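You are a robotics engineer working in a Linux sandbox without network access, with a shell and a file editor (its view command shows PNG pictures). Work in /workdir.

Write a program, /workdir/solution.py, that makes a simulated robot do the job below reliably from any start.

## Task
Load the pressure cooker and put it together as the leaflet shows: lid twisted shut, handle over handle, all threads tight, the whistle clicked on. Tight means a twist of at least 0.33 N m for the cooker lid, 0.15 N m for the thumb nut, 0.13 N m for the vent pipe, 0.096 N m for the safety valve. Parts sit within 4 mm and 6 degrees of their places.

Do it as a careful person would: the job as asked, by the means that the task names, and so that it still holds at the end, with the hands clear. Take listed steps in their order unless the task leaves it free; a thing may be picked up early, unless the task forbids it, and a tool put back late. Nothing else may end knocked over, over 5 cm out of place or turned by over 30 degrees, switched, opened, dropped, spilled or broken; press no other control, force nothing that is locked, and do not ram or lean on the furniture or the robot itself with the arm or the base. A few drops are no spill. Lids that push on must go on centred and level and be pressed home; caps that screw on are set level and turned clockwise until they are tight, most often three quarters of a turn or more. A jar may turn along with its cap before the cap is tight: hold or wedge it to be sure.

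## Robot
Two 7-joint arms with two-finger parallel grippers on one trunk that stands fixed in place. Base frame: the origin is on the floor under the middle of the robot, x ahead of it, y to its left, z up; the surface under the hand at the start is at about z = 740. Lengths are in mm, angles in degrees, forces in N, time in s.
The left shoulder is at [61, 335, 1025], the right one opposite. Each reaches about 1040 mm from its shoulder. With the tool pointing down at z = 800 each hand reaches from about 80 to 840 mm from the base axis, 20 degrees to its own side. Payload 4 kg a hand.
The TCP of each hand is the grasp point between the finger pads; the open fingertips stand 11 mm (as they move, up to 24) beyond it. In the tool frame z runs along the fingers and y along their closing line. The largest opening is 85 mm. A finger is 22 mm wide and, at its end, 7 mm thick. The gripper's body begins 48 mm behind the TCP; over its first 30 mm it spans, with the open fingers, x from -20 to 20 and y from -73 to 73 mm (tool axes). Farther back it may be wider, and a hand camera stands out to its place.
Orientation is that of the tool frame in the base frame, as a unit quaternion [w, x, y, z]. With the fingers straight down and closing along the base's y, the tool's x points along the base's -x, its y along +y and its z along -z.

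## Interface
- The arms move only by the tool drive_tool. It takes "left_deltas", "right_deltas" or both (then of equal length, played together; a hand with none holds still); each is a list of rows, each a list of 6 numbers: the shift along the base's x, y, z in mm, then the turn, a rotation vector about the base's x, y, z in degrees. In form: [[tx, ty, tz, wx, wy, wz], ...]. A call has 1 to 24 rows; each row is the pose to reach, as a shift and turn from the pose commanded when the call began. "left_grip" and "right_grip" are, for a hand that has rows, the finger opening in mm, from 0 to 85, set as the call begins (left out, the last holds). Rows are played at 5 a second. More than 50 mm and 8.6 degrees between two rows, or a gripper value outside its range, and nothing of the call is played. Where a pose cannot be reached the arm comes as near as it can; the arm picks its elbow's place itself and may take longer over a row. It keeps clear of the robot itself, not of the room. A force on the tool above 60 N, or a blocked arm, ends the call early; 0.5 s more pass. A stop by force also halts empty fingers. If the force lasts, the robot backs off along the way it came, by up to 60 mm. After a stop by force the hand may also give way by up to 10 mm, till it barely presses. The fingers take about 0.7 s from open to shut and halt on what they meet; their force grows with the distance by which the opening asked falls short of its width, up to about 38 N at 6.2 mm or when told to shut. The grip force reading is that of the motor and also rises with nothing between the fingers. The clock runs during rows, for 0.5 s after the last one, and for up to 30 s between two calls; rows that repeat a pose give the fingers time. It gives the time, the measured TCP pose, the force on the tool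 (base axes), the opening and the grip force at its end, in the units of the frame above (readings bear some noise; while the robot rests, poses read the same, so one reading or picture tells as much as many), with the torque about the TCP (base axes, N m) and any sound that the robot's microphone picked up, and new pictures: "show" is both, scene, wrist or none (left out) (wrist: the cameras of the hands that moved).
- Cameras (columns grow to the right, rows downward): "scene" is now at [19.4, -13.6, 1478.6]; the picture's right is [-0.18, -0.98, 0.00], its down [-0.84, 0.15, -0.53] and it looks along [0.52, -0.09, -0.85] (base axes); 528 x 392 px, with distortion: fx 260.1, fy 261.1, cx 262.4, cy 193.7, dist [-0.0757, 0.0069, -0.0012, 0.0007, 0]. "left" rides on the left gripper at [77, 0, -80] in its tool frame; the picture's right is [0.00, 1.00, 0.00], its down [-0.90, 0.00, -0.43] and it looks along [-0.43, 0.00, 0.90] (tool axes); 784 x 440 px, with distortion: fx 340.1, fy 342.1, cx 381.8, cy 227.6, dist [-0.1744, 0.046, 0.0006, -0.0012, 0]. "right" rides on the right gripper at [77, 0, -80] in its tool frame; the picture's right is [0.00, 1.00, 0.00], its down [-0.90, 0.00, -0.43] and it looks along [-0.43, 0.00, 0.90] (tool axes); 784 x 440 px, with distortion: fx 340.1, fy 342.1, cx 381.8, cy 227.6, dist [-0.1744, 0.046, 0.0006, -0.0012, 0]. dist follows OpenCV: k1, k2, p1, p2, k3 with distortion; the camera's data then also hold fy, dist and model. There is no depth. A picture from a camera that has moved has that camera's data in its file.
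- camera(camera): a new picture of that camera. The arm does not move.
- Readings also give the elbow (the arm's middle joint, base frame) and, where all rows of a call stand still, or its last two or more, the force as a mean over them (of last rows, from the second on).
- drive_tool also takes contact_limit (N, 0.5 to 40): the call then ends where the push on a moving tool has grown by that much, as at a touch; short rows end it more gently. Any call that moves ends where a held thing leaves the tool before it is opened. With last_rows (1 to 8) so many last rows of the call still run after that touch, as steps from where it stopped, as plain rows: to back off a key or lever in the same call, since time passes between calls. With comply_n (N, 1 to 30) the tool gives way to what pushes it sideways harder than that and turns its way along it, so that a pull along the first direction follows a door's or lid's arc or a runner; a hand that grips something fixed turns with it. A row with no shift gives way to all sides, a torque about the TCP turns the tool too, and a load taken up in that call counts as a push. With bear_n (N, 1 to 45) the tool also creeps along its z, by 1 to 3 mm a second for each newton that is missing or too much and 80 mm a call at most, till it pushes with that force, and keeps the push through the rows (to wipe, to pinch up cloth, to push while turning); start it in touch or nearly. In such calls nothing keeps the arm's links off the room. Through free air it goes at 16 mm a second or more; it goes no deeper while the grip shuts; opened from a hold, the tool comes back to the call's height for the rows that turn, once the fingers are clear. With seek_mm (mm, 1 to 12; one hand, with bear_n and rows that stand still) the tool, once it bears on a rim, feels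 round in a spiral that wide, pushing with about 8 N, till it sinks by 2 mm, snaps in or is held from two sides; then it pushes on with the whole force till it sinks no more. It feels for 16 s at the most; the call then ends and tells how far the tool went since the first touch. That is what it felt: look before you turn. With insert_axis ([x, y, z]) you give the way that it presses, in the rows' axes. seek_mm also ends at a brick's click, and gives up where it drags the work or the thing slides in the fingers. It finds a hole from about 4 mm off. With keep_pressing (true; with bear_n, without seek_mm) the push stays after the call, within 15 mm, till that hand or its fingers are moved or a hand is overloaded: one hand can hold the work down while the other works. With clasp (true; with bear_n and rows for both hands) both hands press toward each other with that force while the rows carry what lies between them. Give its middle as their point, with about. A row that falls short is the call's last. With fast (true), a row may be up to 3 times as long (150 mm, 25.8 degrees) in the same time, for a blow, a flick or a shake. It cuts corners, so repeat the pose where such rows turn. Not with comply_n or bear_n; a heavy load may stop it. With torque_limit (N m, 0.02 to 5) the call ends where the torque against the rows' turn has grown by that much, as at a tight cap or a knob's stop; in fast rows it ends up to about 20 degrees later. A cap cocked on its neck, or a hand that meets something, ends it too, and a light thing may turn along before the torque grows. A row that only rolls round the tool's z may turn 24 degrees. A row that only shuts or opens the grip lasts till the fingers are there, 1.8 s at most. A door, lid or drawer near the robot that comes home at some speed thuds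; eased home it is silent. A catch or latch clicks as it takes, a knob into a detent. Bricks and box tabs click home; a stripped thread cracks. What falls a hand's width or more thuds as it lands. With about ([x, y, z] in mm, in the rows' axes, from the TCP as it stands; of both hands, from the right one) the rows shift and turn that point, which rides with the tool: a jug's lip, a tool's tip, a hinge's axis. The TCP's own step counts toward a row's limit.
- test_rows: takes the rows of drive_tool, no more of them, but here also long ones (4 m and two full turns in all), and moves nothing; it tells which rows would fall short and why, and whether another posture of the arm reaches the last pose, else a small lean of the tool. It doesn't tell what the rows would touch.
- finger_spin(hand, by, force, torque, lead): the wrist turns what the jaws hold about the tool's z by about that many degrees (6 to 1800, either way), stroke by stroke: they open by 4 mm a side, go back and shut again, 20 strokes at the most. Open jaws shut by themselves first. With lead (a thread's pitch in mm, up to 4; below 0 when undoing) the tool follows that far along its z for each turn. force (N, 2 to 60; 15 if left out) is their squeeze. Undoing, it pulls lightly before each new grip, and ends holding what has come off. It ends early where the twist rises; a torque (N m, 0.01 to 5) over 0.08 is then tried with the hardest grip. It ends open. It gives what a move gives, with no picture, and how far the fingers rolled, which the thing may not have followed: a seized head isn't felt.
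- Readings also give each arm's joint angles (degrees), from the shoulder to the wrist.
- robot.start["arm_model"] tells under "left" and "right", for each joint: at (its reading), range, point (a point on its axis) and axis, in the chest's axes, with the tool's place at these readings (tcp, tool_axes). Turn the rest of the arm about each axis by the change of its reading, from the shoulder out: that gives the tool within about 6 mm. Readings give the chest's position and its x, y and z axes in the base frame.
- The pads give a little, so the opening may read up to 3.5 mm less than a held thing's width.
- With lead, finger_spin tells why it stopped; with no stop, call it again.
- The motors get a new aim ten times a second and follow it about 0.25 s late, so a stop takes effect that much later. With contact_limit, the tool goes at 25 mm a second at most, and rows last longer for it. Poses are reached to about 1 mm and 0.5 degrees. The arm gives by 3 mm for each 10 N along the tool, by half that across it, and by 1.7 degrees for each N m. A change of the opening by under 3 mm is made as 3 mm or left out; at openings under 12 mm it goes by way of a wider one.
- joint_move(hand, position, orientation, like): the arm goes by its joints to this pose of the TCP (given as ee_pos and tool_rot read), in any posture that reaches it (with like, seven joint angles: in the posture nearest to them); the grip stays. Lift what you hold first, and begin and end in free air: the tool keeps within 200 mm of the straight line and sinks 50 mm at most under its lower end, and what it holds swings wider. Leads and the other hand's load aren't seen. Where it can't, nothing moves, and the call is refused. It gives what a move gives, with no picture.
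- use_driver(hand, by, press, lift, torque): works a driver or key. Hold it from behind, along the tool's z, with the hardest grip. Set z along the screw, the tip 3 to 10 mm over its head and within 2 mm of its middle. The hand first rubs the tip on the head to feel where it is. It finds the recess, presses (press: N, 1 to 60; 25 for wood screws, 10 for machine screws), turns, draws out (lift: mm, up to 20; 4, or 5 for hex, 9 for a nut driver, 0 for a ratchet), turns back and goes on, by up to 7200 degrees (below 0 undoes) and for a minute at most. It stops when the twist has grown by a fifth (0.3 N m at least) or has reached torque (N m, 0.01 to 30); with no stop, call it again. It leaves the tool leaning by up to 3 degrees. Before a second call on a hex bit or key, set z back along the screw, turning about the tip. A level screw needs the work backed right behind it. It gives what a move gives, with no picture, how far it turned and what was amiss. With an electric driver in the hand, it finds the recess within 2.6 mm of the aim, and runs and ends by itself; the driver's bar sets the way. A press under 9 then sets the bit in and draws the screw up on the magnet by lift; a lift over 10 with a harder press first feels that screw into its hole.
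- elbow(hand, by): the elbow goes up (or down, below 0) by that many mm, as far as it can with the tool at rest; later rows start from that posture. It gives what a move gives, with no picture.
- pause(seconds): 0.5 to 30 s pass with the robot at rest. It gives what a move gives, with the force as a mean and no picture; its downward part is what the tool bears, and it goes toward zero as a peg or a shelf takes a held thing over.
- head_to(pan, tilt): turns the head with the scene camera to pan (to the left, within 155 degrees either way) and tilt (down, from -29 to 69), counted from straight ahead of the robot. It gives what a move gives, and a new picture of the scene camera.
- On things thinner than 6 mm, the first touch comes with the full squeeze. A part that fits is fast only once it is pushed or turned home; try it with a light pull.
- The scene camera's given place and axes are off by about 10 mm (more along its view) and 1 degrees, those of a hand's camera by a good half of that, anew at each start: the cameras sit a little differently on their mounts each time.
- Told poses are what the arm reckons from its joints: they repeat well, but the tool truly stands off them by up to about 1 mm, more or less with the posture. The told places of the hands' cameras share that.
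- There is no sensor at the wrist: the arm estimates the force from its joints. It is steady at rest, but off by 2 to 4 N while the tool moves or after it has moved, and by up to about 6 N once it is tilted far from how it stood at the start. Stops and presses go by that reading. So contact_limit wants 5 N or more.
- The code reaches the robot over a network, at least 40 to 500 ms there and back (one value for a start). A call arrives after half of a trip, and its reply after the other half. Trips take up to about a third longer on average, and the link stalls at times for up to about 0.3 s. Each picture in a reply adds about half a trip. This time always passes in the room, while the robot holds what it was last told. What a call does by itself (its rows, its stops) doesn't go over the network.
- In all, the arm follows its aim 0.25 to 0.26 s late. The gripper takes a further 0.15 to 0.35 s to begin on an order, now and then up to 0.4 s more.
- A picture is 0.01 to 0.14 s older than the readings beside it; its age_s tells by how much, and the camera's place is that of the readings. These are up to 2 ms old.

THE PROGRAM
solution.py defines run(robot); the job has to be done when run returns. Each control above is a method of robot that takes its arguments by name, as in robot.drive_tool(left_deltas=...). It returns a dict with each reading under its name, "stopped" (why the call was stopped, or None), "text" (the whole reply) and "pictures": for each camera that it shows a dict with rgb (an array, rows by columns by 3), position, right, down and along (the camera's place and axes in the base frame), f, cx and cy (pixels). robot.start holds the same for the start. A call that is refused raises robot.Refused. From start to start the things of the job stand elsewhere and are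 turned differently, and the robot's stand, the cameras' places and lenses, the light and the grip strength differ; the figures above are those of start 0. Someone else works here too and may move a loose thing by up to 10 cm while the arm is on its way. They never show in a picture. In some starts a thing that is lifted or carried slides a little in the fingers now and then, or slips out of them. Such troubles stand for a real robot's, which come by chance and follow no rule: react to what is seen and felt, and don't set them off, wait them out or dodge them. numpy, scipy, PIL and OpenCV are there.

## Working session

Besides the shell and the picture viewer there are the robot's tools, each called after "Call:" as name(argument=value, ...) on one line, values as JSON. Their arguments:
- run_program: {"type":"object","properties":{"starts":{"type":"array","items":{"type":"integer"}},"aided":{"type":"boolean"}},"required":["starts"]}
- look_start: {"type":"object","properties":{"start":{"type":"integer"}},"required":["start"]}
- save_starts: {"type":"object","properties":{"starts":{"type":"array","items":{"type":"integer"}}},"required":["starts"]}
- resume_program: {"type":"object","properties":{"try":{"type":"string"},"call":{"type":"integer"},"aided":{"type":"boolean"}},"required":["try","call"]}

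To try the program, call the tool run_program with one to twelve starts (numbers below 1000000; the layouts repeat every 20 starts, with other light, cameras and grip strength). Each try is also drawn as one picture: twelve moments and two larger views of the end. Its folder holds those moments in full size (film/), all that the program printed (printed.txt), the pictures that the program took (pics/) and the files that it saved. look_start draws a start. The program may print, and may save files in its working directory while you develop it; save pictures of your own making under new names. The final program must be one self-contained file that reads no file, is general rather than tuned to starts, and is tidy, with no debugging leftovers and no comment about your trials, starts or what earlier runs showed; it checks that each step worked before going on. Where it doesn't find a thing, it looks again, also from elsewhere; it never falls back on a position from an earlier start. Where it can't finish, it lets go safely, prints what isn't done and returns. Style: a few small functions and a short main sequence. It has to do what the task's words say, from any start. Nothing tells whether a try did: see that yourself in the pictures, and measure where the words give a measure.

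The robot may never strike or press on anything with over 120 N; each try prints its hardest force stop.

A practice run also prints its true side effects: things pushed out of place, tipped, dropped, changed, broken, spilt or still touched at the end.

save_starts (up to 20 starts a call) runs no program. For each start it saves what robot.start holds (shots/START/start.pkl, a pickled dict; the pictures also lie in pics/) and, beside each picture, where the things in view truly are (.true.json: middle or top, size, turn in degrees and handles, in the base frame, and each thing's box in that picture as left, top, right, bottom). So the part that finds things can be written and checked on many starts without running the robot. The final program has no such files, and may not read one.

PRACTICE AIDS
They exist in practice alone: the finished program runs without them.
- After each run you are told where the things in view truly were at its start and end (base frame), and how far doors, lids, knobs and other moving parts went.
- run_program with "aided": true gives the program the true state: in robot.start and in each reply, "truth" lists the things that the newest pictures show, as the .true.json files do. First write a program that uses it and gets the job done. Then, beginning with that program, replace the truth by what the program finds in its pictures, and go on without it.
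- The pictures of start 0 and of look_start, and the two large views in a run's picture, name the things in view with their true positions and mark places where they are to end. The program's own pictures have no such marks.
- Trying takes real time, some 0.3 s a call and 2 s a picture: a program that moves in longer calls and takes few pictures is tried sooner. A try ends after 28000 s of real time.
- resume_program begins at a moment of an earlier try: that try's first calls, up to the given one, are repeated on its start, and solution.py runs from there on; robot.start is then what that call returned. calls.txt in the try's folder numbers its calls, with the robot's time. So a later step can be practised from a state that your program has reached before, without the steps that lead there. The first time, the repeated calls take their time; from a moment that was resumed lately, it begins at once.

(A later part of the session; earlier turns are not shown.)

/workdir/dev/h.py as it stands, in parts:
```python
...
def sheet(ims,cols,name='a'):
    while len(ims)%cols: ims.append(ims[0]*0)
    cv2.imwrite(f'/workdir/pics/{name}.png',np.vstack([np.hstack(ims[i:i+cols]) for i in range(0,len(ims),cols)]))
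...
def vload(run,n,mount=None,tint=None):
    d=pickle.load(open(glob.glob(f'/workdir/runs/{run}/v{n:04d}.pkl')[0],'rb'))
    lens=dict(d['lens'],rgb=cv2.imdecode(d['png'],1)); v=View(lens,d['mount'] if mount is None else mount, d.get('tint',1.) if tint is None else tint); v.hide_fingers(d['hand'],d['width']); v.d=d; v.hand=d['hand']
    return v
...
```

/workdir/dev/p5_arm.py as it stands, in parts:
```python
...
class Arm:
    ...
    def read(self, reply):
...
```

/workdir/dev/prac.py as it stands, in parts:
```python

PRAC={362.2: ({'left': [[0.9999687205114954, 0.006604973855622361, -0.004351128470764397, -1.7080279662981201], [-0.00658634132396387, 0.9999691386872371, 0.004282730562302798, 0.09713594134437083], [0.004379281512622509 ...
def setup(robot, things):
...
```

View /workdir/runs/043_start142/film.png

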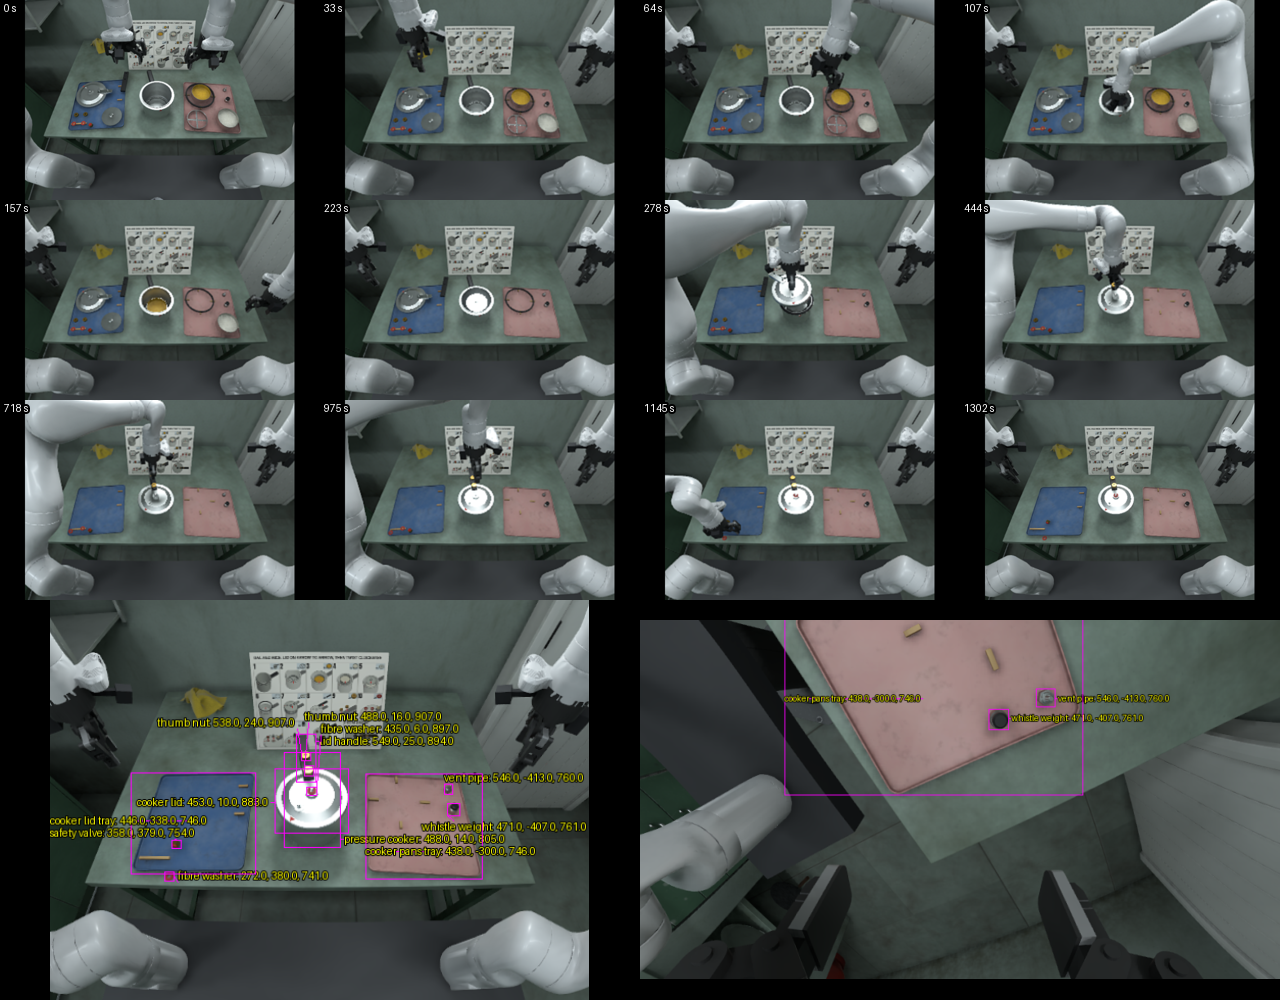

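```bash
cd /workdir/dev && cat h.py | head -60; ls ../runs/043_start142/pics | sed -n '1,200p' | tr '\n' ' '; cat p2_shapes.py
```

```text
import pickle,time,sys,os
for f in ('p1_geo','p2_shapes','p3_vis','p4_cal','p5_arm','p6_find'): exec(open(f'/workdir/dev/{f}.py').read())
np.set_printoptions(precision=1, suppress=True, linewidth=200)
SH={'pressure cooker':POT,'ring trivet':TRIVET,'dal pan':DAL,'rice pan':RICE,'pan cover':COVER,'gasket':GASKET,'cooker lid':LID,'lid handle':HANDLE,'thumb nut':NUT,'fibre washer':WASHER,'safety valve':VALVE,'vent pipe':VENT,'whistle weight':WHISTLE}
def tpose(t):
    n=t['name']; a=t['yaw']+90; z=t['foot_top_z'][0]
    if n=='lid handle': z=t['centre'][2]-6
    return pose(*t['centre'][:2],z,rz=a)@pose({'pressure cooker':-53.5,'cooker lid':-18,'lid handle':-12}.get(n,0))
def oldmount(h,s):
    f=f'/workdir/dev/mount_{h}{s}.pkl'
    return pose(*pickle.load(open(f,'rb'))) if os.path.exists(f) else None
def load(f,mount):
    p,t=pickle.load(open('/workdir/runs/'+f+'.pkl','rb'))
    v=View(p,mount); P,R=p['tcp']; H=np.eye(4); H[:3,:3]=R@FLIP; H[:3,3]=P; v.hand=H; v.hide_fingers(H,p['width'])
    return v,t
def draw(v,items,sc=2,crop=None,mask=True):
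    im=v.lens['rgb'][...,::-1].copy()
    if mask: im[(cv2.morphologyEx(v.free,cv2.MORPH_GRADIENT,np.ones((2,2),np.uint8))>0)]=(255,0,255)
    im=cv2.resize(im,None,fx=sc,fy=sc,interpolation=cv2.INTER_CUBIC)
    for sh,T in items:
        pts=v.trace(sh,T,2)[0]
        for p in (v.project(apply(T,pts))+.5)*sc-.5: cv2.circle(im,tuple(np.round(p*16).astype(int)),14,(0,255,0),-1,cv2.LINE_AA,4)
    if crop is not None:
        c=(v.project(crop[0])*sc).astype(np.float32); im=cv2.getRectSubPix(im,crop[1],tuple(c))
    return im
def sheet(ims,cols,name='a'):
    while len(ims)%cols: ims.append(ims[0]*0)
    cv2.imwrite(f'/workdir/pics/{name}.png',np.vstack([np.hstack(ims[i:i+cols]) for i in range(0,len(ims),cols)]))
import glob
def vload(run,n,mount=None,tint=None):
    d=pickle.load(open(glob.glob(f'/workdir/runs/{run}/v{n:04d}.pkl')[0],'rb'))
    lens=dict(d['lens'],rgb=cv2.imdecode(d['png'],1)); v=View(lens,d['mount'] if mount is None else mount, d.get('tint',1.) if tint is None else tint); v.hide_fingers(d['hand'],d['width']); v.d=d; v.hand=d['hand']
    return v
def vnums(run): return sorted(int(f[-8:-4]) for f in glob.glob(f'/workdir/runs/{run}/v*.pkl'))
def vtruth(v,name): return [tpose(t) for t in v.d['truth'] if t['name']==name]
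000_left.json 000_left.png 000_right.json 000_right.png 000_scene.json 000_scene.png 005_scene.json 005_scene.png 007_left.json 007_left.png 010_left.json 010_left.png 012_left.json 012_left.png 015_left.json 015_left.png 017_left.json 017_left.png 020_left.json 020_left.png 023_left.json 023_left.png 026_left.json 026_left.png 029_scene.json 029_scene.png 031_right.json 031_right.png 034_right.json 034_right.png 036_right.json 036_right.png 039_right.json 039_right.png 041_right.json 041_right.png 044_right.json 044_right.png 047_right.json 047_right.png 049_right.json 049_right.png 052_right.json 052_right.png 054_right.json 054_right.png 064_right.json 064_right.png 066_right.json 066_right.png 079_right.json 079_right.png 082_right.json 082_right.png 084_right.json 084_right.png 093_right.json 093_right.png 096_right.json 096_right.png 112_right.json 112_right.png 115_right.json 115_right.png 117_right.json 117_right.png 126_right.json 126_right.png 128_right.json 128_right.png 139_right.json 139_right.png 143_left.json 143_left.png 145_left.json 145_left.png 154_left.json 154_left.png 157_left.json 157_left.png 165_left.json 165_left.png 169_right.json 169_right.png 171_right.json 171_right.png 180_right.json 180_right.png 182_right.json 182_right.png 191_right.json 191_right.png 194_left.json 194_left.png 197_left.json 197_left.png 199_left.json 199_left.png 209_left.json 209_left.png 217_left.json 217_left.png 220_left.json 220_left.png 229_left.json 229_left.png 231_left.json 231_left.png 233_left.json 233_left.png 235_left.json 235_left.png 243_left.json 243_left.png 245_left.json 245_left.png 254_left.json 254_left.png 256_left.json 256_left.png 258_left.json 258_left.png 266_left.json 266_left.png 269_left.json 269_left.png 290_left.json 290_left.png 292_left.json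 292_left.png 306_left.json 306_left.png 308_left.json 308_left.png 310_left.json 310_left.png 312_left.json 312_left.png 350_left.json 350_left.png 352_left.json 352_left.png 359_left.json 359_left.png 361_left.json 361_left.png 383_left.json 383_left.png 385_left.json 385_left.png 387_left.json 387_left.png 401_left.json 401_left.png 403_left.json 403_left.png 405_left.json 405_left.png 415_left.json 415_left.png 417_left.json 417_left.png 419_left.json 419_left.png 429_left.json 429_left.png 431_left.json 431_left.png 434_left.json 434_left.png 443_left.json 443_left.png 445_left.json 445_left.png 447_left.json 447_left.png 458_left.json 458_left.png 460_left.json 460_left.png 462_left.json 462_left.png 464_left.json 464_left.png 474_left.json 474_left.png 476_left.json 476_left.png 489_left.json 489_left.png 491_left.json 491_left.png 493_left.json 493_left.png 495_left.json 495_left.png 502_left.json 502_left.png 505_left.json 505_left.png 
# ---------------------------------------------------------------- what the parts look like
# An edge is a row of point, tangent and the side from which it shows (zero: from any side).

def ring(r, z, side=0, at=(0, 0)):
    a = np.linspace(0, 2 * np.pi, int(14 + r), endpoint=False)
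    c, s, o = np.cos(a), np.sin(a), 0 * a
    return np.c_[r * c + at[0], r * s + at[1], o + z, -s, c, o, side * c, side * s, o]


def outline(corners, z, side=0, gap=4.):
    """The edges along a chain of corners that runs counter-clockwise."""
    rows = []
    for a, b in zip(np.array(corners[:-1], float), np.array(corners[1:], float)):
        n = max(3, int(norm(b - a) / gap))
        tx, ty = (b - a) / norm(b - a)
        rows += [[*(a + (b - a) * (i + .5) / n), z, tx, ty, 0, side * ty, -side * tx, 0] for i in range(n)]
    return np.array(rows)


def bar(x0, x1, half, z, side=0):
    return outline([(x0, -half), (x1, -half), (x1, half), (x0, half), (x0, -half)], z, side)


def hexagon(z, side=0):
    return outline([11.5 * np.array([np.cos(a), np.sin(a)]) for a in np.radians(range(0, 361, 60))], z, side)


def moved(T, edges):
    return np.c_[apply(T, edges[:, :3]), edges[:, 3:6] @ T[:3, :3].T, edges[:, 6:] @ T[:3, :3].T]


class Shape:
    """Edges, thin bright rims, and patches (colour, points that have it, points that have not).

    A shape that is not round repeats after period degrees and has a round core to be found by first.
    sway tells by about how many degrees it may lie tilted about its x and its y; in_hand is its look between the fingers.
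    For a part that has fallen over, tips holds the height of its waist before each quarter turn that stands it up.
    """

    def __init__(self, edges, *patches, rims=(), period=0, core=None, sway=(3, 3), in_hand=None, tips=()):
        self.edges, self.patches, self.period, self.core = np.vstack([*rims, *edges]), patches, period, core or self
        self.in_hand, self.tips = in_hand or self, tips
        self.is_rim = np.arange(len(self.edges)) < sum(map(len, rims))
        r, angle = norm(self.edges[:, :2], axis=1), heading(self.edges.T)
        self.size, self.top = r.max(), self.edges[:, 2].max()
        self.sway = sway if self.size > 20 else (.1, .1)
        pieces = [r < 92, r > 92] if r.min() < 76 else [abs(wrap(angle - a)) < 13 for a in range(0, 360, 20)]
        self.hulls = [np.r_[p, p * [1, 1, 0]] for p in (self.edges[piece, :3] for piece in pieces) if len(p)]


RED, YELLOW, DARK, PALE, GREY = range(5)
SKIRT = [ring(89.3, 18.9, -1), ring(75, 18.8), ring(57.1, 27.6)]
BOSS = (-34.4, 35.9)
DOME, BRACKET = [*SKIRT, ring(14, 38.8), ring(12.2, 28.8, 0, BOSS)], bar(42, 128, 11.7, 30.9)
LID_SEAT, LID_OPEN = pose(z=116.7), 46.
HANDLE_SEAT = LID_SEAT @ pose(104, 0, 31.1)
SPOKES = [moved(pose(rz=a), outline([(50, 4), (4, 4), (4, 50)], 5)) for a in (0, 90, 180, 270)]
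GRIP_BAR = [bar(-64, 88.3, 14.05, 13, -1), bar(-64, 88.3, 14.05, 0, 1)]
HOLES = [(DARK, ring(1, 13, 0, (x, 0)), ring(7, 13, 0, (x, 0))) for x in (0, -50)]
POT_HANDLE = np.vstack([outline([(98, -13), (195, -13), (195, 13), (98, 13)], z, side) for z, side in ((98, -1), (87, 1))])
POT_DARK = DARK, bar(105, 185, 6, 95), outline([(105, -24), (205, -24), (205, 24), (105, 24)], 95)
POT_RIM = [ring(87.2, 125.2, -1), ring(75, 130)]
SEALED_RIM = [ring(86.8, 131, -1), ring(78.6, 131), ring(75, 130)]

TRAY_RIM = Shape([bar(-158.5, 158.5, 148.5, 12)])
POT = Shape([*POT_RIM, POT_HANDLE], POT_DARK, period=360, core=Shape(POT_RIM))
HANDLE_END = Shape([POT_HANDLE[POT_HANDLE[:, 0] > 140]],
                   (DARK, bar(168, 188, 7, 95), outline([(160, -24), (206, -24), (206, 24), (160, 24)], 95)))
SEALED_POT = Shape([*SEALED_RIM, POT_HANDLE], POT_DARK, period=360, core=Shape(SEALED_RIM))
TRIVET = Shape(SPOKES, rims=[ring(53.7, 17)], period=90, core=Shape([ring(53.7, 17)]),
               in_hand=Shape([*SPOKES, ring(54.7, 16.3, -1), ring(52.6, 18.5, 1), ring(54.8, 2, 1)]))
PAN = Shape([ring(55.8, 42.2, -1), ring(54.3, 43.8, 1), ring(55.1, 5.5, 1)])
DAL = Shape([], (YELLOW, ring(35, 26), ring(64, 42)), rims=[ring(54.7, 43.3)], in_hand=PAN)
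RICE = Shape([], (PALE, ring(35, 26), ring(64, 42)), (GREY, ring(35, 26), ring(64, 42)), rims=[ring(54.7, 43)], in_hand=PAN)
COVER = Shape([ring(55.4, 7.3), ring(10.7, 25)], (PALE, ring(40, 7), ring(64, 7)))
GASKET = Shape([ring(86.5, 6, -1), ring(86.5, .5, 1), ring(78.5, 6, 1), ring(78.5, .5, -1)],
               (DARK, ring(82.6, 4), np.r_[ring(72, 4), ring(94, 4)]))
LID = Shape([*DOME, BRACKET], period=360, core=Shape(SKIRT))
SHUT_RIM = Shape([moved(LID_SEAT, edges) for edges in SKIRT])
SHUT_POT = Shape([moved(LID_SEAT, edges) for edges in (*DOME, BRACKET)], period=360, core=SHUT_RIM)
HANDLED_POT = Shape([*(moved(LID_SEAT, edges) for edges in DOME), *(moved(HANDLE_SEAT, edges) for edges in GRIP_BAR)],
                    period=360, core=SHUT_RIM)
HANDLE = Shape([*GRIP_BAR, ring(3.4, 13), ring(3.4, 13, 0, (-50, 0))], *HOLES, period=360,
               core=Shape([ring(3.4, 13)], HOLES[0]), sway=(.3, 3))
NUT_FACE = (YELLOW, ring(8, 12), ring(18, 6)), (DARK, ring(1, 13), ring(8, 12))
NUT = Shape([ring(11.8, 13.2, -1), ring(11.8, 4, 1), ring(3, 13.2)], *NUT_FACE)
WASHER = Shape([ring(12, 2.9, -1), ring(12, 1.2, 1), ring(4.35, 2.9, 1)], (RED, ring(8, 2.9), np.r_[ring(16, 2), ring(1, 2)]))
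VALVE_CAP = RED, np.r_[ring(1, 15.5), ring(5, 15.5)], ring(12, 12)
VALVE_BODY = YELLOW, ring(9, 11), ring(17, 6)
VALVE = Shape([hexagon(12.6, -1), hexagon(.6, 1), ring(7.7, 16, -1)], VALVE_CAP, VALVE_BODY, period=60,
              core=Shape([ring(7.7, 16)], VALVE_CAP, VALVE_BODY))
VENT_BODY = GREY, np.r_[ring(7, 12), ring(2, 30)], ring(18, 4)
VENT = Shape([hexagon(12.8), hexagon(0, 1), ring(3.7, 32.4)], VENT_BODY, period=60,
             core=Shape([ring(10.4, 12.8), ring(3.7, 32.4)], VENT_BODY))
WHISTLE = Shape([ring(10.5, 32, -1), ring(13, 1.5, 1), ring(11.6, 23.5, 1)], (DARK, np.r_[ring(2, 33), ring(8, 33)], ring(19, 28)))

# Small parts that have fallen over. On its side, a part has its top toward x and its frame under its waist.
WAIST = 8.5


def on_side(drums, *patches):
    """A part made of drums (radius, from, to), with the streaks of light along them; the first drum bears it."""
    height, edges = drums[0][0], []
    for r, start, end in drums:
        edges += [ring(r - .5, z, 1) for z in (start, end) if r > 5]
        for z in np.arange(start + 2, end - 1, 1.5 if r < 5 else 3.5):
            edges.append(ring(r, z, 1)[::3])
            edges[-1][:, 3:6] = 0, 0, 1
    core = Shape([ring(.1, height)], (patches[0][0], ring(4, 2 * height), ring(28, height)))
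    return Shape([moved(pose(-WAIST, 0, height, ry=90), rows) for rows in edges], *patches,
                 period=360, core=core, sway=(.1, .1), tips=(height,))


VALVE_FOOT = YELLOW, ring(8, 16), ring(19, 10)
FALLEN = {
    NUT: [on_side([(11.8, 4, 13.2), (6.5, 0, 4)], (YELLOW, np.r_[bar(-3, 3, 9, 18), bar(-7, -6, 4, 15)], bar(-13, 9, 15, 12))),
          Shape([ring(11.8, 9.2, -1), ring(11.8, 0, 1), ring(6.5, 13.2), ring(3.5, 13.2)], *NUT_FACE, tips=(4.7, 11.8))],
    VALVE: [on_side([(10.5, .6, 12.6), (7.7, 12.6, 16)], (YELLOW, bar(-6, 2, 8, 16), bar(-13, 12, 15, 10)),
                    (RED, bar(5.5, 6.5, 4, 16), bar(-6, 2, 5, 20))),
            Shape([hexagon(16, -1), hexagon(3.4, 1), ring(4.5, 16)], VALVE_FOOT, period=60,
                  core=Shape([ring(4.5, 16)], VALVE_FOOT), tips=(7.5, 10.5))],
    VENT: [on_side([(10.5, 0, 12.8), (3.7, 15, 32.4)], (GREY, bar(-6, 2, 5, 20), bar(-16, 30, 17, 10)),
                   *((GREY, bar(9, 21, 1, 13), outline([(10, y), (28, y)], 10)) for y in (-8, 8)))],
    WHISTLE: [on_side([(13, 0, 23.5), (10.5, 23.5, 32)], (GREY, bar(-5, 11, 5, 25), bar(-17, 33, 20, 13)),
                      (DARK, bar(17, 23, 8, 17), bar(10, 30, 15, 17))),
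              Shape([ring(13, 34), ring(4.7, 34)], (PALE, ring(9, 34), np.r_[ring(1, 34), ring(18, 34)]), tips=(25.5, 13))]}
```

```bash
cd /workdir/dev && cat > t1.py <<'E'
exec(open('h.py').read())
ims=[]
for n in (252,269,338,357,398,411):
    v=vload('043_start142',n)
    im=v.lens['rgb'][...,::-1].copy()
    cv2.putText(im,str(n),(10,30),0,1,(0,255,255),2)
    ims.append(im)
    print(n,[(t['name'],t['centre'],t['yaw']) for t in v.d['truth'] if t['name'] in('fibre washer','cooker lid tray','safety valve')])
sheet(ims,2)
E
python3 t1.py
```

```text
252 [('fibre washer', [316.0, 450.0, 753.0], -85.0), ('fibre washer', [321.0, 398.0, 753.0], -85.0), ('safety valve', [312.0, 356.0, 752.0], 21.0), ('cooker lid tray', [452.0, 341.0, 746.0], -85.0)]
269 [('fibre washer', [305.0, 462.0, 751.0], -97.0), ('fibre washer', [321.0, 398.0, 753.0], -85.0), ('safety valve', [312.0, 356.0, 752.0], 21.0), ('cooker lid tray', [452.0, 341.0, 746.0], -85.0)]
338 [('fibre washer', [305.0, 462.0, 751.0], -97.0), ('fibre washer', [321.0, 398.0, 753.0], -85.0), ('safety valve', [312.0, 356.0, 752.0], 21.0), ('cooker lid tray', [452.0, 341.0, 746.0], -85.0)]
357 [('fibre washer', [299.0, 462.0, 745.0], -112.0), ('fibre washer', [321.0, 398.0, 753.0], -85.0), ('safety valve', [312.0, 356.0, 752.0], 21.0), ('cooker lid tray', [452.0, 341.0, 746.0], -85.0)]
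398 [('fibre washer', [299.0, 462.0, 745.0], -112.0), ('fibre washer', [321.0, 398.0, 753.0], -85.0), ('safety valve', [312.0, 356.0, 752.0], 21.0), ('cooker lid tray', [452.0, 341.0, 746.0], -85.0)]
411 [('fibre washer', [359.0, 546.0, 741.0], -107.0), ('fibre washer', [272.0, 380.0, 741.0], -95.0), ('safety valve', [358.0, 379.0, 754.0], 153.0), ('cooker lid tray', [446.0, 338.0, 746.0], -89.0)]
```

View /workdir/pics/a.png

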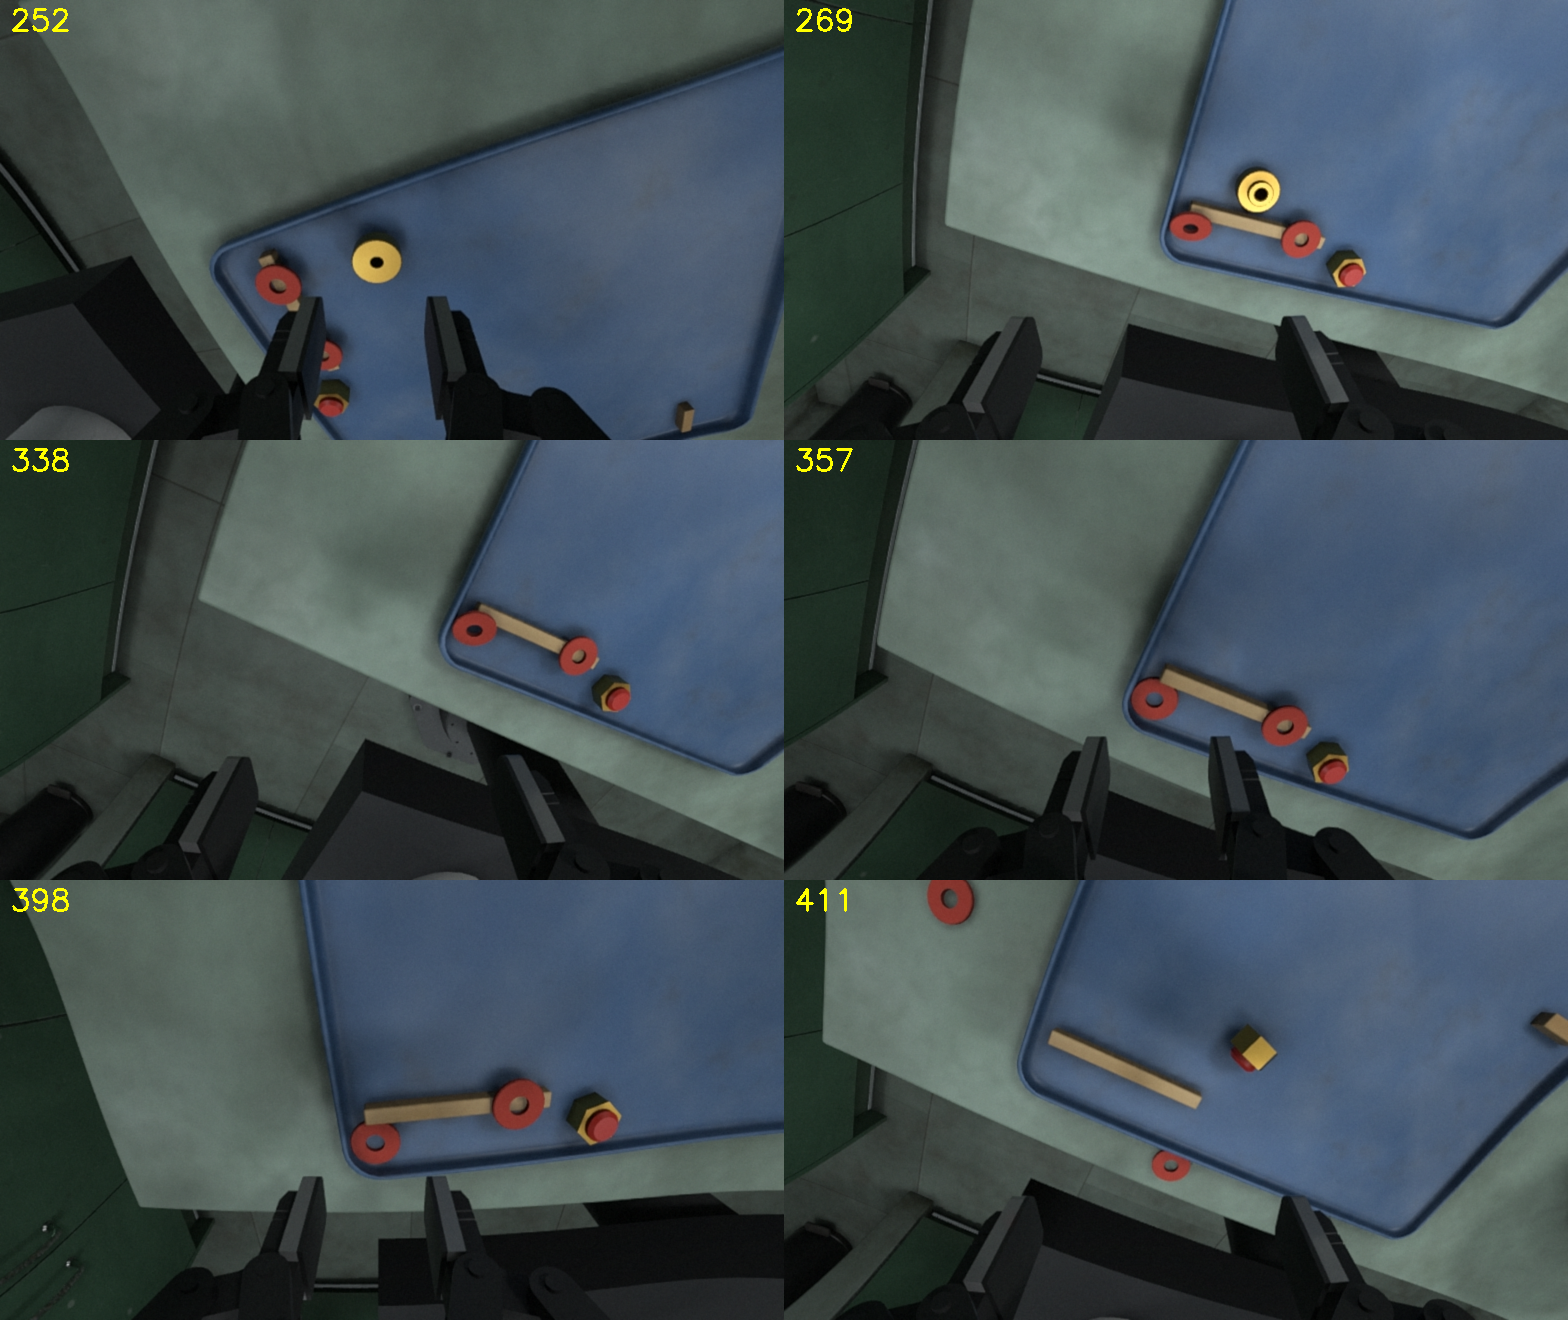

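```bash
cd /workdir/dev && sed -n '/== cover/,/== gasket/p' ../runs/043_start159/dev.txt | cut -c1-200; echo; sed -n '/== cover/,/== gasket/p' ../runs/043_start156/dev.txt | cut -c1-200; echo; grep -B6 -A6 'not gripped' ../runs/043_start148/dev.txt | cut -c1-200; echo;  sed -n '/== vent/,/slip (/p' ../runs/043_start153/dev.txt | cut -c1-200; cat ../runs/0{3[5-9],4*}_start*/printed.txt | sort | uniq -c | sort -rn | head -50
```

```text
== cover #116 t188
  measure [119, 121] [332.7 238.3 744.0] y0.0 t0.0 err [ 0.7 -0.7  0. ] met 0.97 0.91
  picked #126 w 21.9 held [0.0 -0.0 -35.9] y-165.0 t0.0 yaw 165 j7 -8
  #129 held [0.5 -0.1 -35.1] y-165.0 t0.3 | [384.0 -24.2 916.4] y-29.3 t0.4 err [-0.  -1.2  1.4]
  track [129] [432.4 -30.2 740.1] y14.4 t0.0 err [ 0.4 -1.3  0.1] 0.4 met 0.98
  #131 held [-0.4 -0.2 -35.2] y-165.1 t2.0 | [431.3 -28.6 880.1] y-29.5 t2.0 err [ 0.3 -1.6  1.1]
  lower #135 True [431.3 -29.3 837.7] y-29.4 t0.3 [ 2.3 -1.8  0. ]
  track [139] [432.3 -30.6 740.1] y14.4 t0.0 err [ 0.2 -1.6  0.1] 0.4 met 0.99
  track [141] [432.8 -30.7 740.0] y14.3 t0.0 err [ 0.7 -1.8  0. ] 0.3 met 0.99
  track [143] [432.4 -30.6 740.0] y14.3 t0.0 err [ 0.3 -1.6  0. ] 0.3 met 0.98
  !inspect #143: the cover does not sit right
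  locate 147 [432.5 -30.4 740.0] y14.3 t0.0 err [ 0.4 -1.5  0. ] 0.3 met 0.99
  measure [149, 151] [429.5 -27.4 837.9] y-0.0 t7.8 err [-0.5  0.6  0.4] tt8 met 0.96 0.94
  picked #156 w 21.9 held [4.9 -0.2 -35.6] y-135.0 t7.8 yaw 135 j7 -10
  #159 held [4.4 -0.5 -35.3] y-135.5 t8.1 | [385.3 -23.7 915.3] y-0.3 t0.4 err [ 0.3 -0.7  2.3]
  track [159] [432.5 -30.5 740.0] y14.3 t0.0 err [ 0.4 -1.6  0. ] 0.3 met 0.98
  #161 held [4.9 -0.5 -35.6] y-135.4 t7.4 | [430.8 -27.5 879.4] y-0.2 t0.5 err [ 0.8 -0.5  1.4]
  lower #165 True [431.1 -29.9 836.2] y-0.3 t0.3 [ 2.  -2.8  0.8]
  track [169] [432.6 -30.5 740.0] y14.4 t0.0 err [ 0.5 -1.5  0. ] 0.4 met 0.99
  inspect [-1.7 1.2 3.3] y-0.0 t3.6 | [430.6 -29.7 835.4] y14.4 t3.6 err [-0.4 -0.7  0.9] tt5
== gasket #169 t252

== cover #116 t203
  measure [119, 121] [467.0 245.0 744.0] y0.0 t0.0 err [-0.  0.  0.] met 0.96 0.91
  picked #126 w 22.0 held [0.0 0.0 -35.9] y-165.0 t0.0 yaw 165 j7 20
  #127 drive_tool: stopped in row 2 (left hand): the held thing left the tool; 
  locate 132 [503.3 17.2 740.0] y-14.2 t0.0 err [-0.8  0.2 -0. ] -0.2 met 0.98
  measure [134, 136] [468.0 247.8 744.0] y0.0 t0.0 err [ 0.  -0.2  0. ] met 0.96 0.90
  picked #141 w 21.6 held [0.0 0.0 -35.6] y-165.0 t0.0 yaw 165 j7 21
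  #144 held [0.1 -0.1 -35.1] y-165.0 t0.4 | [458.0 12.1 915.3] y-20.4 t0.4 err [0.  0.1 0.3]
  track [144] [503.3 16.9 740.0] y-14.2 t0.0 err [-0.8  0.  -0. ] -0.2 met 1.00
  #146 held [0.3 -0.1 -35.1] y-165.0 t0.1 | [504.4 16.0 880.0] y-20.5 t0.3 err [0.4 0.  1. ]
  lower #150 True [504.7 15.9 832.3] y-20.5 t0.1 [0.2 0.9 0.3]
  track [154] [503.3 17.3 740.0] y-14.1 t0.0 err [-0.8  0.3 -0. ] -0.1 met 0.99
  inspect [1.7 -0.9 0.8] y0.0 t0.5 | [504.7 16.0 832.7] y-14.1 t0.5 err [-0.3  0.   0.7]
== gasket #154 t261

  spin 1800 10 0.06 730.0  [587.1 2.5 931.9] y-31.4 t0.8 [-39.  163.2]
  spin 1800 10 0.06 605.0 t rose to the torque asked for [586.9 2.5 931.6] y134.8 t1.0 [-4.8 10.7]
  spin 12 60 0.22 1.0 t rose to the torque asked for [587.0 2.4 931.7] y128.0 t0.9 [-6.4 17. ]
  screwed True turns 6.0
== thumb nut #251 t634
  measure [253, 255] [457.1 438.7 744.0] y-0.0 t0.0 err [ 1.1  0.7 -0. ] met 0.93 0.98
  !pick #261: the thumb nut was not gripped
  locate 267 [537.1 21.2 856.7] y-19.9 t0.0 err [ 1.  -0.9 -0.3] 0.1 met 0.87
  spot 269 thumb nut 15 None
  spot 269 thumb nut 140 [478.9 380.6 744.0] y-0.0 t0.0 err [ 0.9 -0.4 -0. ]
  lies 271 thumb nut up [478.9 380.4 744.0] y-0.0 t0.0 (0, [478.0, 381.0, 750.0])
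  measure [271, 273] [478.9 380.3 744.0] y-0.0 t0.0 err [ 0.9 -0.7 -0. ] met 0.86 0.95
  picked #278 w 24.8 held [-0.0 -0.0 -25.4] y180.0 t0.0 yaw 180 j7 -0

== vent pipe #366 t1123
  !measure #370: the vent pipe is not where it was
  !pick #370: the vent pipe is not where it was
  locate 375 [470.7 24.0 856.7] y-13.5 t0.0 err [-0.8  1.9 -0.3] -0.5 met 0.83
  spot 377 vent pipe 15 None
  spot 377 vent pipe 140 [646.7 -314.5 744.0] y20.7 t0.0 err [0.7 1.5 0. ]
  lies 379 vent pipe up [646.3 -314.5 744.0] y20.1 t0.0 (0, [646.0, -316.0, 760.0])
  measure [379, 381] [646.4 -314.6 744.0] y21.2 t0.0 err [ 0.4  1.4 -0. ] 0.2 met 0.73 0.73
  picked #386 w 20.0 held [0.0 0.0 -25.6] y-180.0 t0.0 yaw -159 j7 20
  #389 held [0.9 0.1 -25.6] y179.9 t0.0 | [470.3 22.8 939.0] y76.2 t0.5 err [-0.7  0.8  0. ] 0.2
  track [389] [470.7 23.1 856.7] y-13.5 t0.0 err [-0.7  1.1 -0.3] -0.5 met 0.77
  #391 held [0.4 0.1 -25.6] y179.9 t0.0 | [470.4 23.2 914.1] y76.2 t0.5 err [-0.6  1.2  0.1] 0.2
  track [389, 391] [470.8 23.1 856.7] y-13.5 t0.0 err [-0.7  1.1 -0.3] -0.5 met 0.76 0.74
  lower #395 True [473.8 23.2 909.1] y76.2 t0.5 [-0.1 -1.5  0.2]
  slip (0, 3) gap 10.4 [-0.1 -1.5  0.2] [-0.8  2.7 10.4]
      8 the left arm did not get where it was sent
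      7 the vent pipe is not to be seen
      6 the safety valve was not gripped
      3 the thumb nut slipped from the fingers
      3 the handle lay against the tray's rim
      3 the fingers met something at the washer
      2 the vent pipe slipped from the fingers
      2 the thumb nut was not gripped
      2 the cover was not gripped
      2 rel 45.725046234430195
      1 w 28.8 [446.5 93.3 909.8] y-101.2 t0.3 [ 0.8  1.7 -0.3]
      1 w 28.8 [446.4 93.2 909.5] y-101.1 t0.1 [ 0.7  1.7 -0.2]
      1 the whistle slipped from the fingers
      1 the washer was not gripped
      1 the washer slipped from the fingers
      1 the vent pipe is not where it was
      1 the trivet slipped from the fingers
      1 the thumb nut is not where it was
      1 the safety valve slipped from the fingers
      1 the safety valve is not where it was
      1 the rice pan was not gripped
      1 the lid slipped from the fingers
      1 the handle was not gripped
      1 the handle slipped from the fingers
      1 the fingers met something at the cover
      1 the cover slipped from the fingers
      1 the cover does not sit right
      1 rel 45.6237222128695
      1 rel 45.61347638255853
      1 rel 45.54636643091433
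      1 rel -5.548491771675922
      1 pot -12.05906674069715 -11.57245494594697 lid 33.072352285933654
      1 pot -11.963928182282803 -17.197965314443504 lid -16.558567687048846
      1 pot -11.57245494594697 -11.86109419328113 lid -17.004123429694566
      1 [513.2 136.5 901.6] y-146.6 t0.3 [-2.3  2.  22.8] 
      1 [512.1 135.0 902.3] y-146.9 t0.3 [-3.   0.3 23.1] 
      1 [447.0 92.8 920.9] y-101.2 t0.2 [ 0.1  2.3 -4.3]
      1 [446.3 93.1 909.8] y-101.2 t0.1 [-1.7  1.1 -4. ] 
      1 [445.9 93.9 922.1] y-101.2 t0.2 [ 0.3  1.6 -4.8]
      1 ValueError: matmul: Input operand 1 does not have enough dimensions (has 0, gufunc core with signature (n?,k),(k,m?)->(n?,m?) requires 1)
      1 Traceback (most recent call last):
      1 Stopped, as the washer could not be put in place. Not done: washer, safety valve, whistle, vent pipe
      1 Stopped, as the vent pipe could not be put in place. Not done: whistle, vent pipe
      1 Stopped, as the safety valve could not be put in place. Not done: safety valve, whistle, vent pipe
      1 8 38.1 [518.5 128.4 901.9] y-153.9 t0.3 [-4.   5.1 21.6] T 0.65 
      1 8 37.3 [517.6 125.4 901.9] y-154.7 t0.3 [-3.8  0.2 22.3] T -0.22 
      1 6 6.3 z 901.3 T 0.45 
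      1 6 6.2 z 901.0 T 0.42 
      1 52 -5.9 [522.8 67.7 901.2] y162.1 t0.5 [-0.6  3.9 21. ] T 0.48 
      1 52 -5.2 [526.3 70.6 901.6] y162.8 t0.3 [ 3.3  6.8 22. ] T 1.07 
```

```bash
cd /workdir/dev && for d in ../runs/0{3[4-9],4*}_start*; do f=$d/dev.txt; [ -f $f ] || continue; r=$(sed -n '/== rice/,/== cover/p' $f | grep '  inspect' | tail -1 | cut -c10-110); c=$(sed -n '/== cover/,/== gasket/p' $f | grep -E 'lower|  inspect' | sed -E 's/.*lower #[0-9]+ (True|False) \[([^]]*)\].*/L \2/; s/  inspect//' | tr '\n' ' ' | cut -c1-200); [ -n "$c" ] && echo "$(basename $d | sed 's/_start/./') R$(echo $r | sed -E 's/y[-0-9.]+ //g; s/\|.*err/e/') C $(echo $c | sed -E 's/y[-0-9.]+ //g')"; done
```

```text
034.65 R[1.4 -2.6 -1.6] t0.8 e [-0.7 0.6 -1.6] C L 430.7 0.8 833.3 [0.3 -2.5 1.2] t0.9 | [430.1 0.7 833.2] t0.9 err [ 0.1 -1.3 1.2]
034.71 R[0.9 -2.5 -1.8] t1.0 e [-0.8 -0.4 -1.8] C L 476.9 -49.8 832.7 [0.3 -2.1 1.1] t1.0 | [477.0 -50.1 833.1] t1.0 err [-0. -0.1 1.1]
034.72 R[0.5 -1.4 -1.2] t1.1 e [-1.2 0.8 -1.1] C L 561.9 27.1 832.3 [0.0 -1.0 0.6] t0.7 | [562.0 27.1 832.7] t0.7 err [0. 0.1 0.7]
034.73 R[0.6 -1.2 -1.4] t0.7 e [-1.9 0.1 -1.4] C L 470.1 18.8 832.3 [0.4 -1.5 0.4] t0.7 | [470.0 18.5 832.3] t0.7 err [-0. -0.5 0.3]
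034.74 R[2.3 -1.0 -1.2] t0.3 e [-0. 0.1 -1.2] C L 563.0 101.8 832.5 [2.6 -1.5 0.8] t0.8 | [563.2 101.1 832.8] t0.8 err [ 0.2 -0.9 0.8]
034.75 R[1.9 -2.0 -1.9] t1.0 e [ 0.7 0.8 -1.9] C L 542.5 23.8 833.2 [2.5 -1.8 1.1] t0.8 | [543.5 23.7 833.1] t0.8 err [ 0.5 -0.3 1.1]
034.76 R[2.2 -0.3 -0.5] t0.9 e [ 0.1 0.5 -0.4] C L 504.9 15.6 832.9 [2.4 -1.8 2.4] t0.9 | [504.5 14.8 834.4] t0.9 err [-0.5 -0.2 2.4]
034.77 R[2.0 -1.2 -1.3] t0.7 e [-1.4 1.1 -1.3] C L 456.2 0.9 834.3 [0.5 -0.8 0.5] t0.9 | [455.4 0.7 832.5] t0.9 err [-1.6 -0.3 0.5]
034.79 R[0.7 0.1 -0.7] t1.5 e [-1.5 -0.3 -0.6] C L 431.0 -29.7 834.1 [-0.4 -0.5 1.0] t0.9 | [430.9 -30.6 833.1] t0.9 err [-1.1 -0.6 1.1]
034.82 R[3.3 -0.6 -1.3] t0.9 e [-0.4 0.3 -1.3] C L 434.7 4.3 833.2 [2.9 -1.5 1.1] t1.9 | [435.3 4.2 833.1] t1.9 err [1.3 0.2 1.1]
034.84 R[3.0 -1.3 -1.2] t0.5 e [ 0.4 -0.6 -1.1] C L 448.8 91.6 833.5 [2.4 -0.5 1.1] t0.6 | [448.9 91.7 833.1] t0.5 err [ 0.9 -0.3 1.1]
034.86 R[2.7 -2.3 -0.5] t0.4 e [-1.8 -0.4 -0.4] C L 455.0 77.8 833.3 [2.4 -2.0 2.1] t0.7 | [455.1 77.6 834.2] t0.7 err [ 0.1 -0.4 2.2]
041.106 R[1.3 -2.4 -2.2] t0.6 e [-0.3 0.6 -2.2] C L 453.6 78.1 832.9 [0.7 -2.2 1.8] t0.8 | [453.8 77.9 833.9] t0.7 err [ 0.8 -0.1 1.9]
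041.71 R[2.4 -1.8 -1.4] t0.4 e [-0. -0.4 -1.4] C L 473.3 -72.3 832.4 [1.3 -1.7 0.9] t0.9 | [473.3 -72.5 832.9] t0.9 err [-0.7 -0.5 0.9]
041.74 R[2.4 -1.5 -0.7] t0.7 e [-0.3 0.4 -0.7] C L 561.7 101.7 832.6 [1.7 -1.3 1.5] t0.7 | [561.8 101.5 833.5] t0.7 err [-0.2 -1.5 1.5]
041.76 R[2.7 -1.4 -0.9] t1.0 e [ 0.4 1.1 -0.8] C L 505.1 16.3 833.2 [2.6 -1.1 2.3] t0.6 | [505.4 15.6 834.3] t0.6 err [-0.6 -0.4 2.3]
041.77 R[1.4 -1.8 -1.6] t0.9 e [-1. 0.5 -1.6] C L 455.4 -0.4 832.3 [0.2 -2.0 0.4] t0.9 | [454.6 -0.5 832.4] t0.9 err [-1.4 -0.5 0.4]
041.79 R[1.1 -2.0 -1.0] t1.0 e [-1.3 -0.6 -1. ] C L 432.7 -30.4 832.6 [1.3 -1.9 1.2] t0.9 | [432.6 -31.0 833.2] t0.9 err [-0.4 -0. 1.2]
041.80 R[1.0 -1.7 -1.7] t1.2 e [-1.3 1. -1.7] C L 411.6 -90.9 831.9 [-0.1 -0.4 0.5] t0.8 | [411.1 -90.8 832.5] t0.8 err [0.1 0.2 0.5]
041.81 R[2.0 -1.3 -1.3] t0.7 e [ 0.1 1. -1.2] C L 520.8 -7.9 832.9 [1.6 -1.7 1.8] t0.9 | [520.8 -8.2 833.8] t0.9 err [-0.2 0.8 1.8]
041.87 R[0.5 -2.0 -0.9] t0.2 e [-0.7 0.2 -0.8] C L 483.2 -57.7 832.2 [0.6 -2.3 0.2] t1.0 | [483.4 -57.8 832.2] t1.0 err [0.4 0.2 0.2]
041.88 R[0.9 1.3 -1.6] t0.7 e [-0.9 -0.3 -1.5] C L 533.3 19.6 833.8 [1.3 1.3 1.6] t0.8 | [533.6 20.6 833.6] t0.8 err [ 0.6 -0.4 1.6]
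041.92 R[1.7 -1.5 -1.0] t0.1 e [ 0.4 -1.5 -1. ] C L 562.0 25.0 832.1 [0.2 -1.7 0.8] t0.8 | [561.6 24.4 832.9] t0.8 err [ 0.6 -1.6 0.9]
041.95 R[0.5 1.6 -0.6] t1.5 e [ 0.1 1.2 -0.5] C L 540.3 25.6 832.1 [0.8 0.2 0.8] t0.8 | [540.3 25.3 832.8] t0.8 err [-0.7 -0.7 0.8]
042.102 R[1.9 -0.6 -0.4] t1.0 e [-1.1 0.1 -0.4] C L 432.6 4.2 832.5 [1.1 -1.1 0.8] t0.9 | [432.9 4.1 832.8] t0.9 err [-0.1 0.1 0.8]
042.103 R[1.3 -2.7 -1.3] t0.6 e [-0.5 1.3 -1.3] C L 511.4 -25.5 833.2 [1.4 -2.0 0.9] t0.5 | [511.2 -25.7 832.9] t0.5 err [-0.8 0.3 0.9]
042.104 R[2.9 -1.9 -1.1] t0.3 e [ 0.2 -0.6 -1. ] C L 449.4 90.9 833.3 [2.8 -1.5 1.6] t0.4 | [449.6 90.5 833.7] t0.4 err [ 0.6 -0.5 1.7]
042.105 R[1.2 -1.4 -0.6] t0.9 e [ 0. 0.1 -0.6] C L 431.6 4.4 834.3 [1.3 -1.1 2.5] t0.8 | [432.2 3.4 834.6] t0.8 err [1.2 0.4 2.6]
042.109 R[2.3 -1.9 -1.1] t0.4 e [-0.2 -0.2 -1.1] C L 537.8 106.9 833.2 [2.7 -0.5 1.4] t1.0 | [538.1 107.4 833.5] t1.0 err [0.1 0.4 1.5]
042.110 R[2.9 -1.6 -0.8] t0.9 e [ 1.6 0. -0.7] C L 553.2 113.5 833.2 [2.8 -1.2 0.8] t1.4 | [554.0 113.0 832.9] t1.4 err [ 1. -0. 0.9]
042.113 R[0.9 -1.4 -0.7] t0.6 e [-0.4 0.3 -0.7] C L 469.7 18.1 832.2 [0.4 -1.5 0.1] t0.8 | [469.4 17.8 832.1] t0.8 err [-0.6 -1.2 0.1]
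042.118 R[0.7 -1.6 -1.0] t1.0 e [-1.2 -0.1 -0.9] C L 471.4 -20.9 832.6 [0.4 -2.1 0.5] t2.1 | [471.7 -21.3 832.6] t2.1 err [-0.3 -0.3 0.6]
042.120 R[1.4 -1.7 -1.3] t1.4 e [-0.9 0.8 -1.3] C L 412.3 -90.1 832.8 [1.6 -1.2 1.4] t0.8 | [412.4 -90.6 833.4] t0.8 err [0.4 0.4 1.4]
042.127 R[1.7 -1.7 -1.8] t0.6 e [-2.2 0.1 -1.8] C L 484.5 -56.8 832.9 [1.4 -1.2 1.5] t1.4 | [484.2 -56.6 833.5] t1.4 err [0.2 0.4 1.5]
042.135 R[2.0 -1.7 -0.9] t1.5 e [ 0.6 0.6 -0.9] C L 541.5 24.9 833.1 [2.2 -1.4 0.5] t1.1 | [542.4 24.9 832.5] t1.1 err [0.4 0.9 0.5]
042.81 R[1.3 -0.9 -1.1] t0.9 e [ 0.5 1. -1. ] C L 519.3 -7.2 833.4 [1.0 -0.3 1.9] t0.8 | [519.0 -7.7 833.9] t0.8 err [-0. 0.3 1.9]
043.104 R[1.2 -0.1 -0.7] t0.5 e [-0.3 -0.6 -0.6] C L 448.4 92.6 832.9 [2.0 -0.5 1.7] t0.4 | [448.9 91.7 833.7] t0.3 err [ 0.9 -0.3 1.7]
043.118 R[1.0 -1.5 -0.7] t0.7 e [-1. 0.3 -0.7] C L 471.6 -20.3 832.6 [0.4 -1.6 1.4] t1.0 | [471.8 -20.3 833.5] t1.0 err [-0.2 0.7 1.5]
043.120 R[1.2 -1.0 -0.9] t1.5 e [-0.4 1.5 -0.9] C L 411.6 -90.8 833.3 [0.9 -1.8 1.2] t0.8 | [411.8 -91.1 833.3] t0.8 err [-0.2 0.9 1.3]
043.141 R[1.4 -1.1 -1.3] t0.7 e [-0.6 0.8 -1.3] C L 518.7 -9.3 832.6 [0.7 -1.7 1.7] t0.9 | [518.6 -9.6 833.8] t0.9 err [-1.4 -0.6 1.8]
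043.142 R[1.1 -2.9 -1.2] t1.5 e [-0.5 1. -1.1] C L 433.7 2.6 832.0 [0.8 -2.7 0.8] t1.0 | [433.6 2.1 832.9] t1.0 err [0.6 0.1 0.9]
043.143 R[1.3 -2.7 -1.4] t1.2 e [-1.5 0.5 -1.4] C L 512.5 -25.2 833.2 [1.4 -2.2 1.2] t0.9 | [512.0 -25.0 833.2] t0.9 err [-0. -0. 1.2]
043.146 R[1.2 -1.2 -2.4] t0.6 e [ 0.1 1.1 -2.4] C L 454.0 78.7 833.1 [1.3 -1.6 2.2] t0.8 | [454.2 78.2 834.2] t0.8 err [ 0.2 -0.8 2.2]
043.148 R[2.6 -1.8 -1.3] t1.0 e [-1.2 -0.8 -1.2] C L 533.5 17.4 833.4 [2.9 -1.6 1.6] t1.1 | [534.0 16.6 833.7] t1.1 err [ 1. -1.4 1.7]
043.151 R[1.7 -2.3 -1.9] t0.2 e [-1.2 -0.4 -1.9] C L 473.8 -72.4 832.3 [1.2 -1.7 0.6] t0.8 | [473.7 -72.6 832.6] t0.8 err [0.7 0.4 0.6]
043.153 R[1.1 -2.0 -1.4] t1.2 e [-1.9 2. -1.4] C L 470.0 19.7 832.5 [1.6 -2.0 0.9] t0.9 | [470.4 19.1 832.8] t0.9 err [-0.6 1.1 0.8]
043.156 R[1.9 -1.5 -1.5] t0.5 e [ 0.1 0.5 -1.5] C L 504.7 15.9 832.3 [1.7 -0.9 0.8] t0.5 | [504.7 16.0 832.7] t0.5 err [-0.3 0. 0.7]
043.159 R[-1.1 3.1 1.6] t5.0 e [-1.1 1. -1.3] tt5 C L 431.3 -29.3 837.7 L 431.1 -29.9 836.2 [-1.7 1.2 3.3] t3.6 | [430.6 -29.7 835.4] t3.6 err [-0.4 -0.7 0.9] tt5
```

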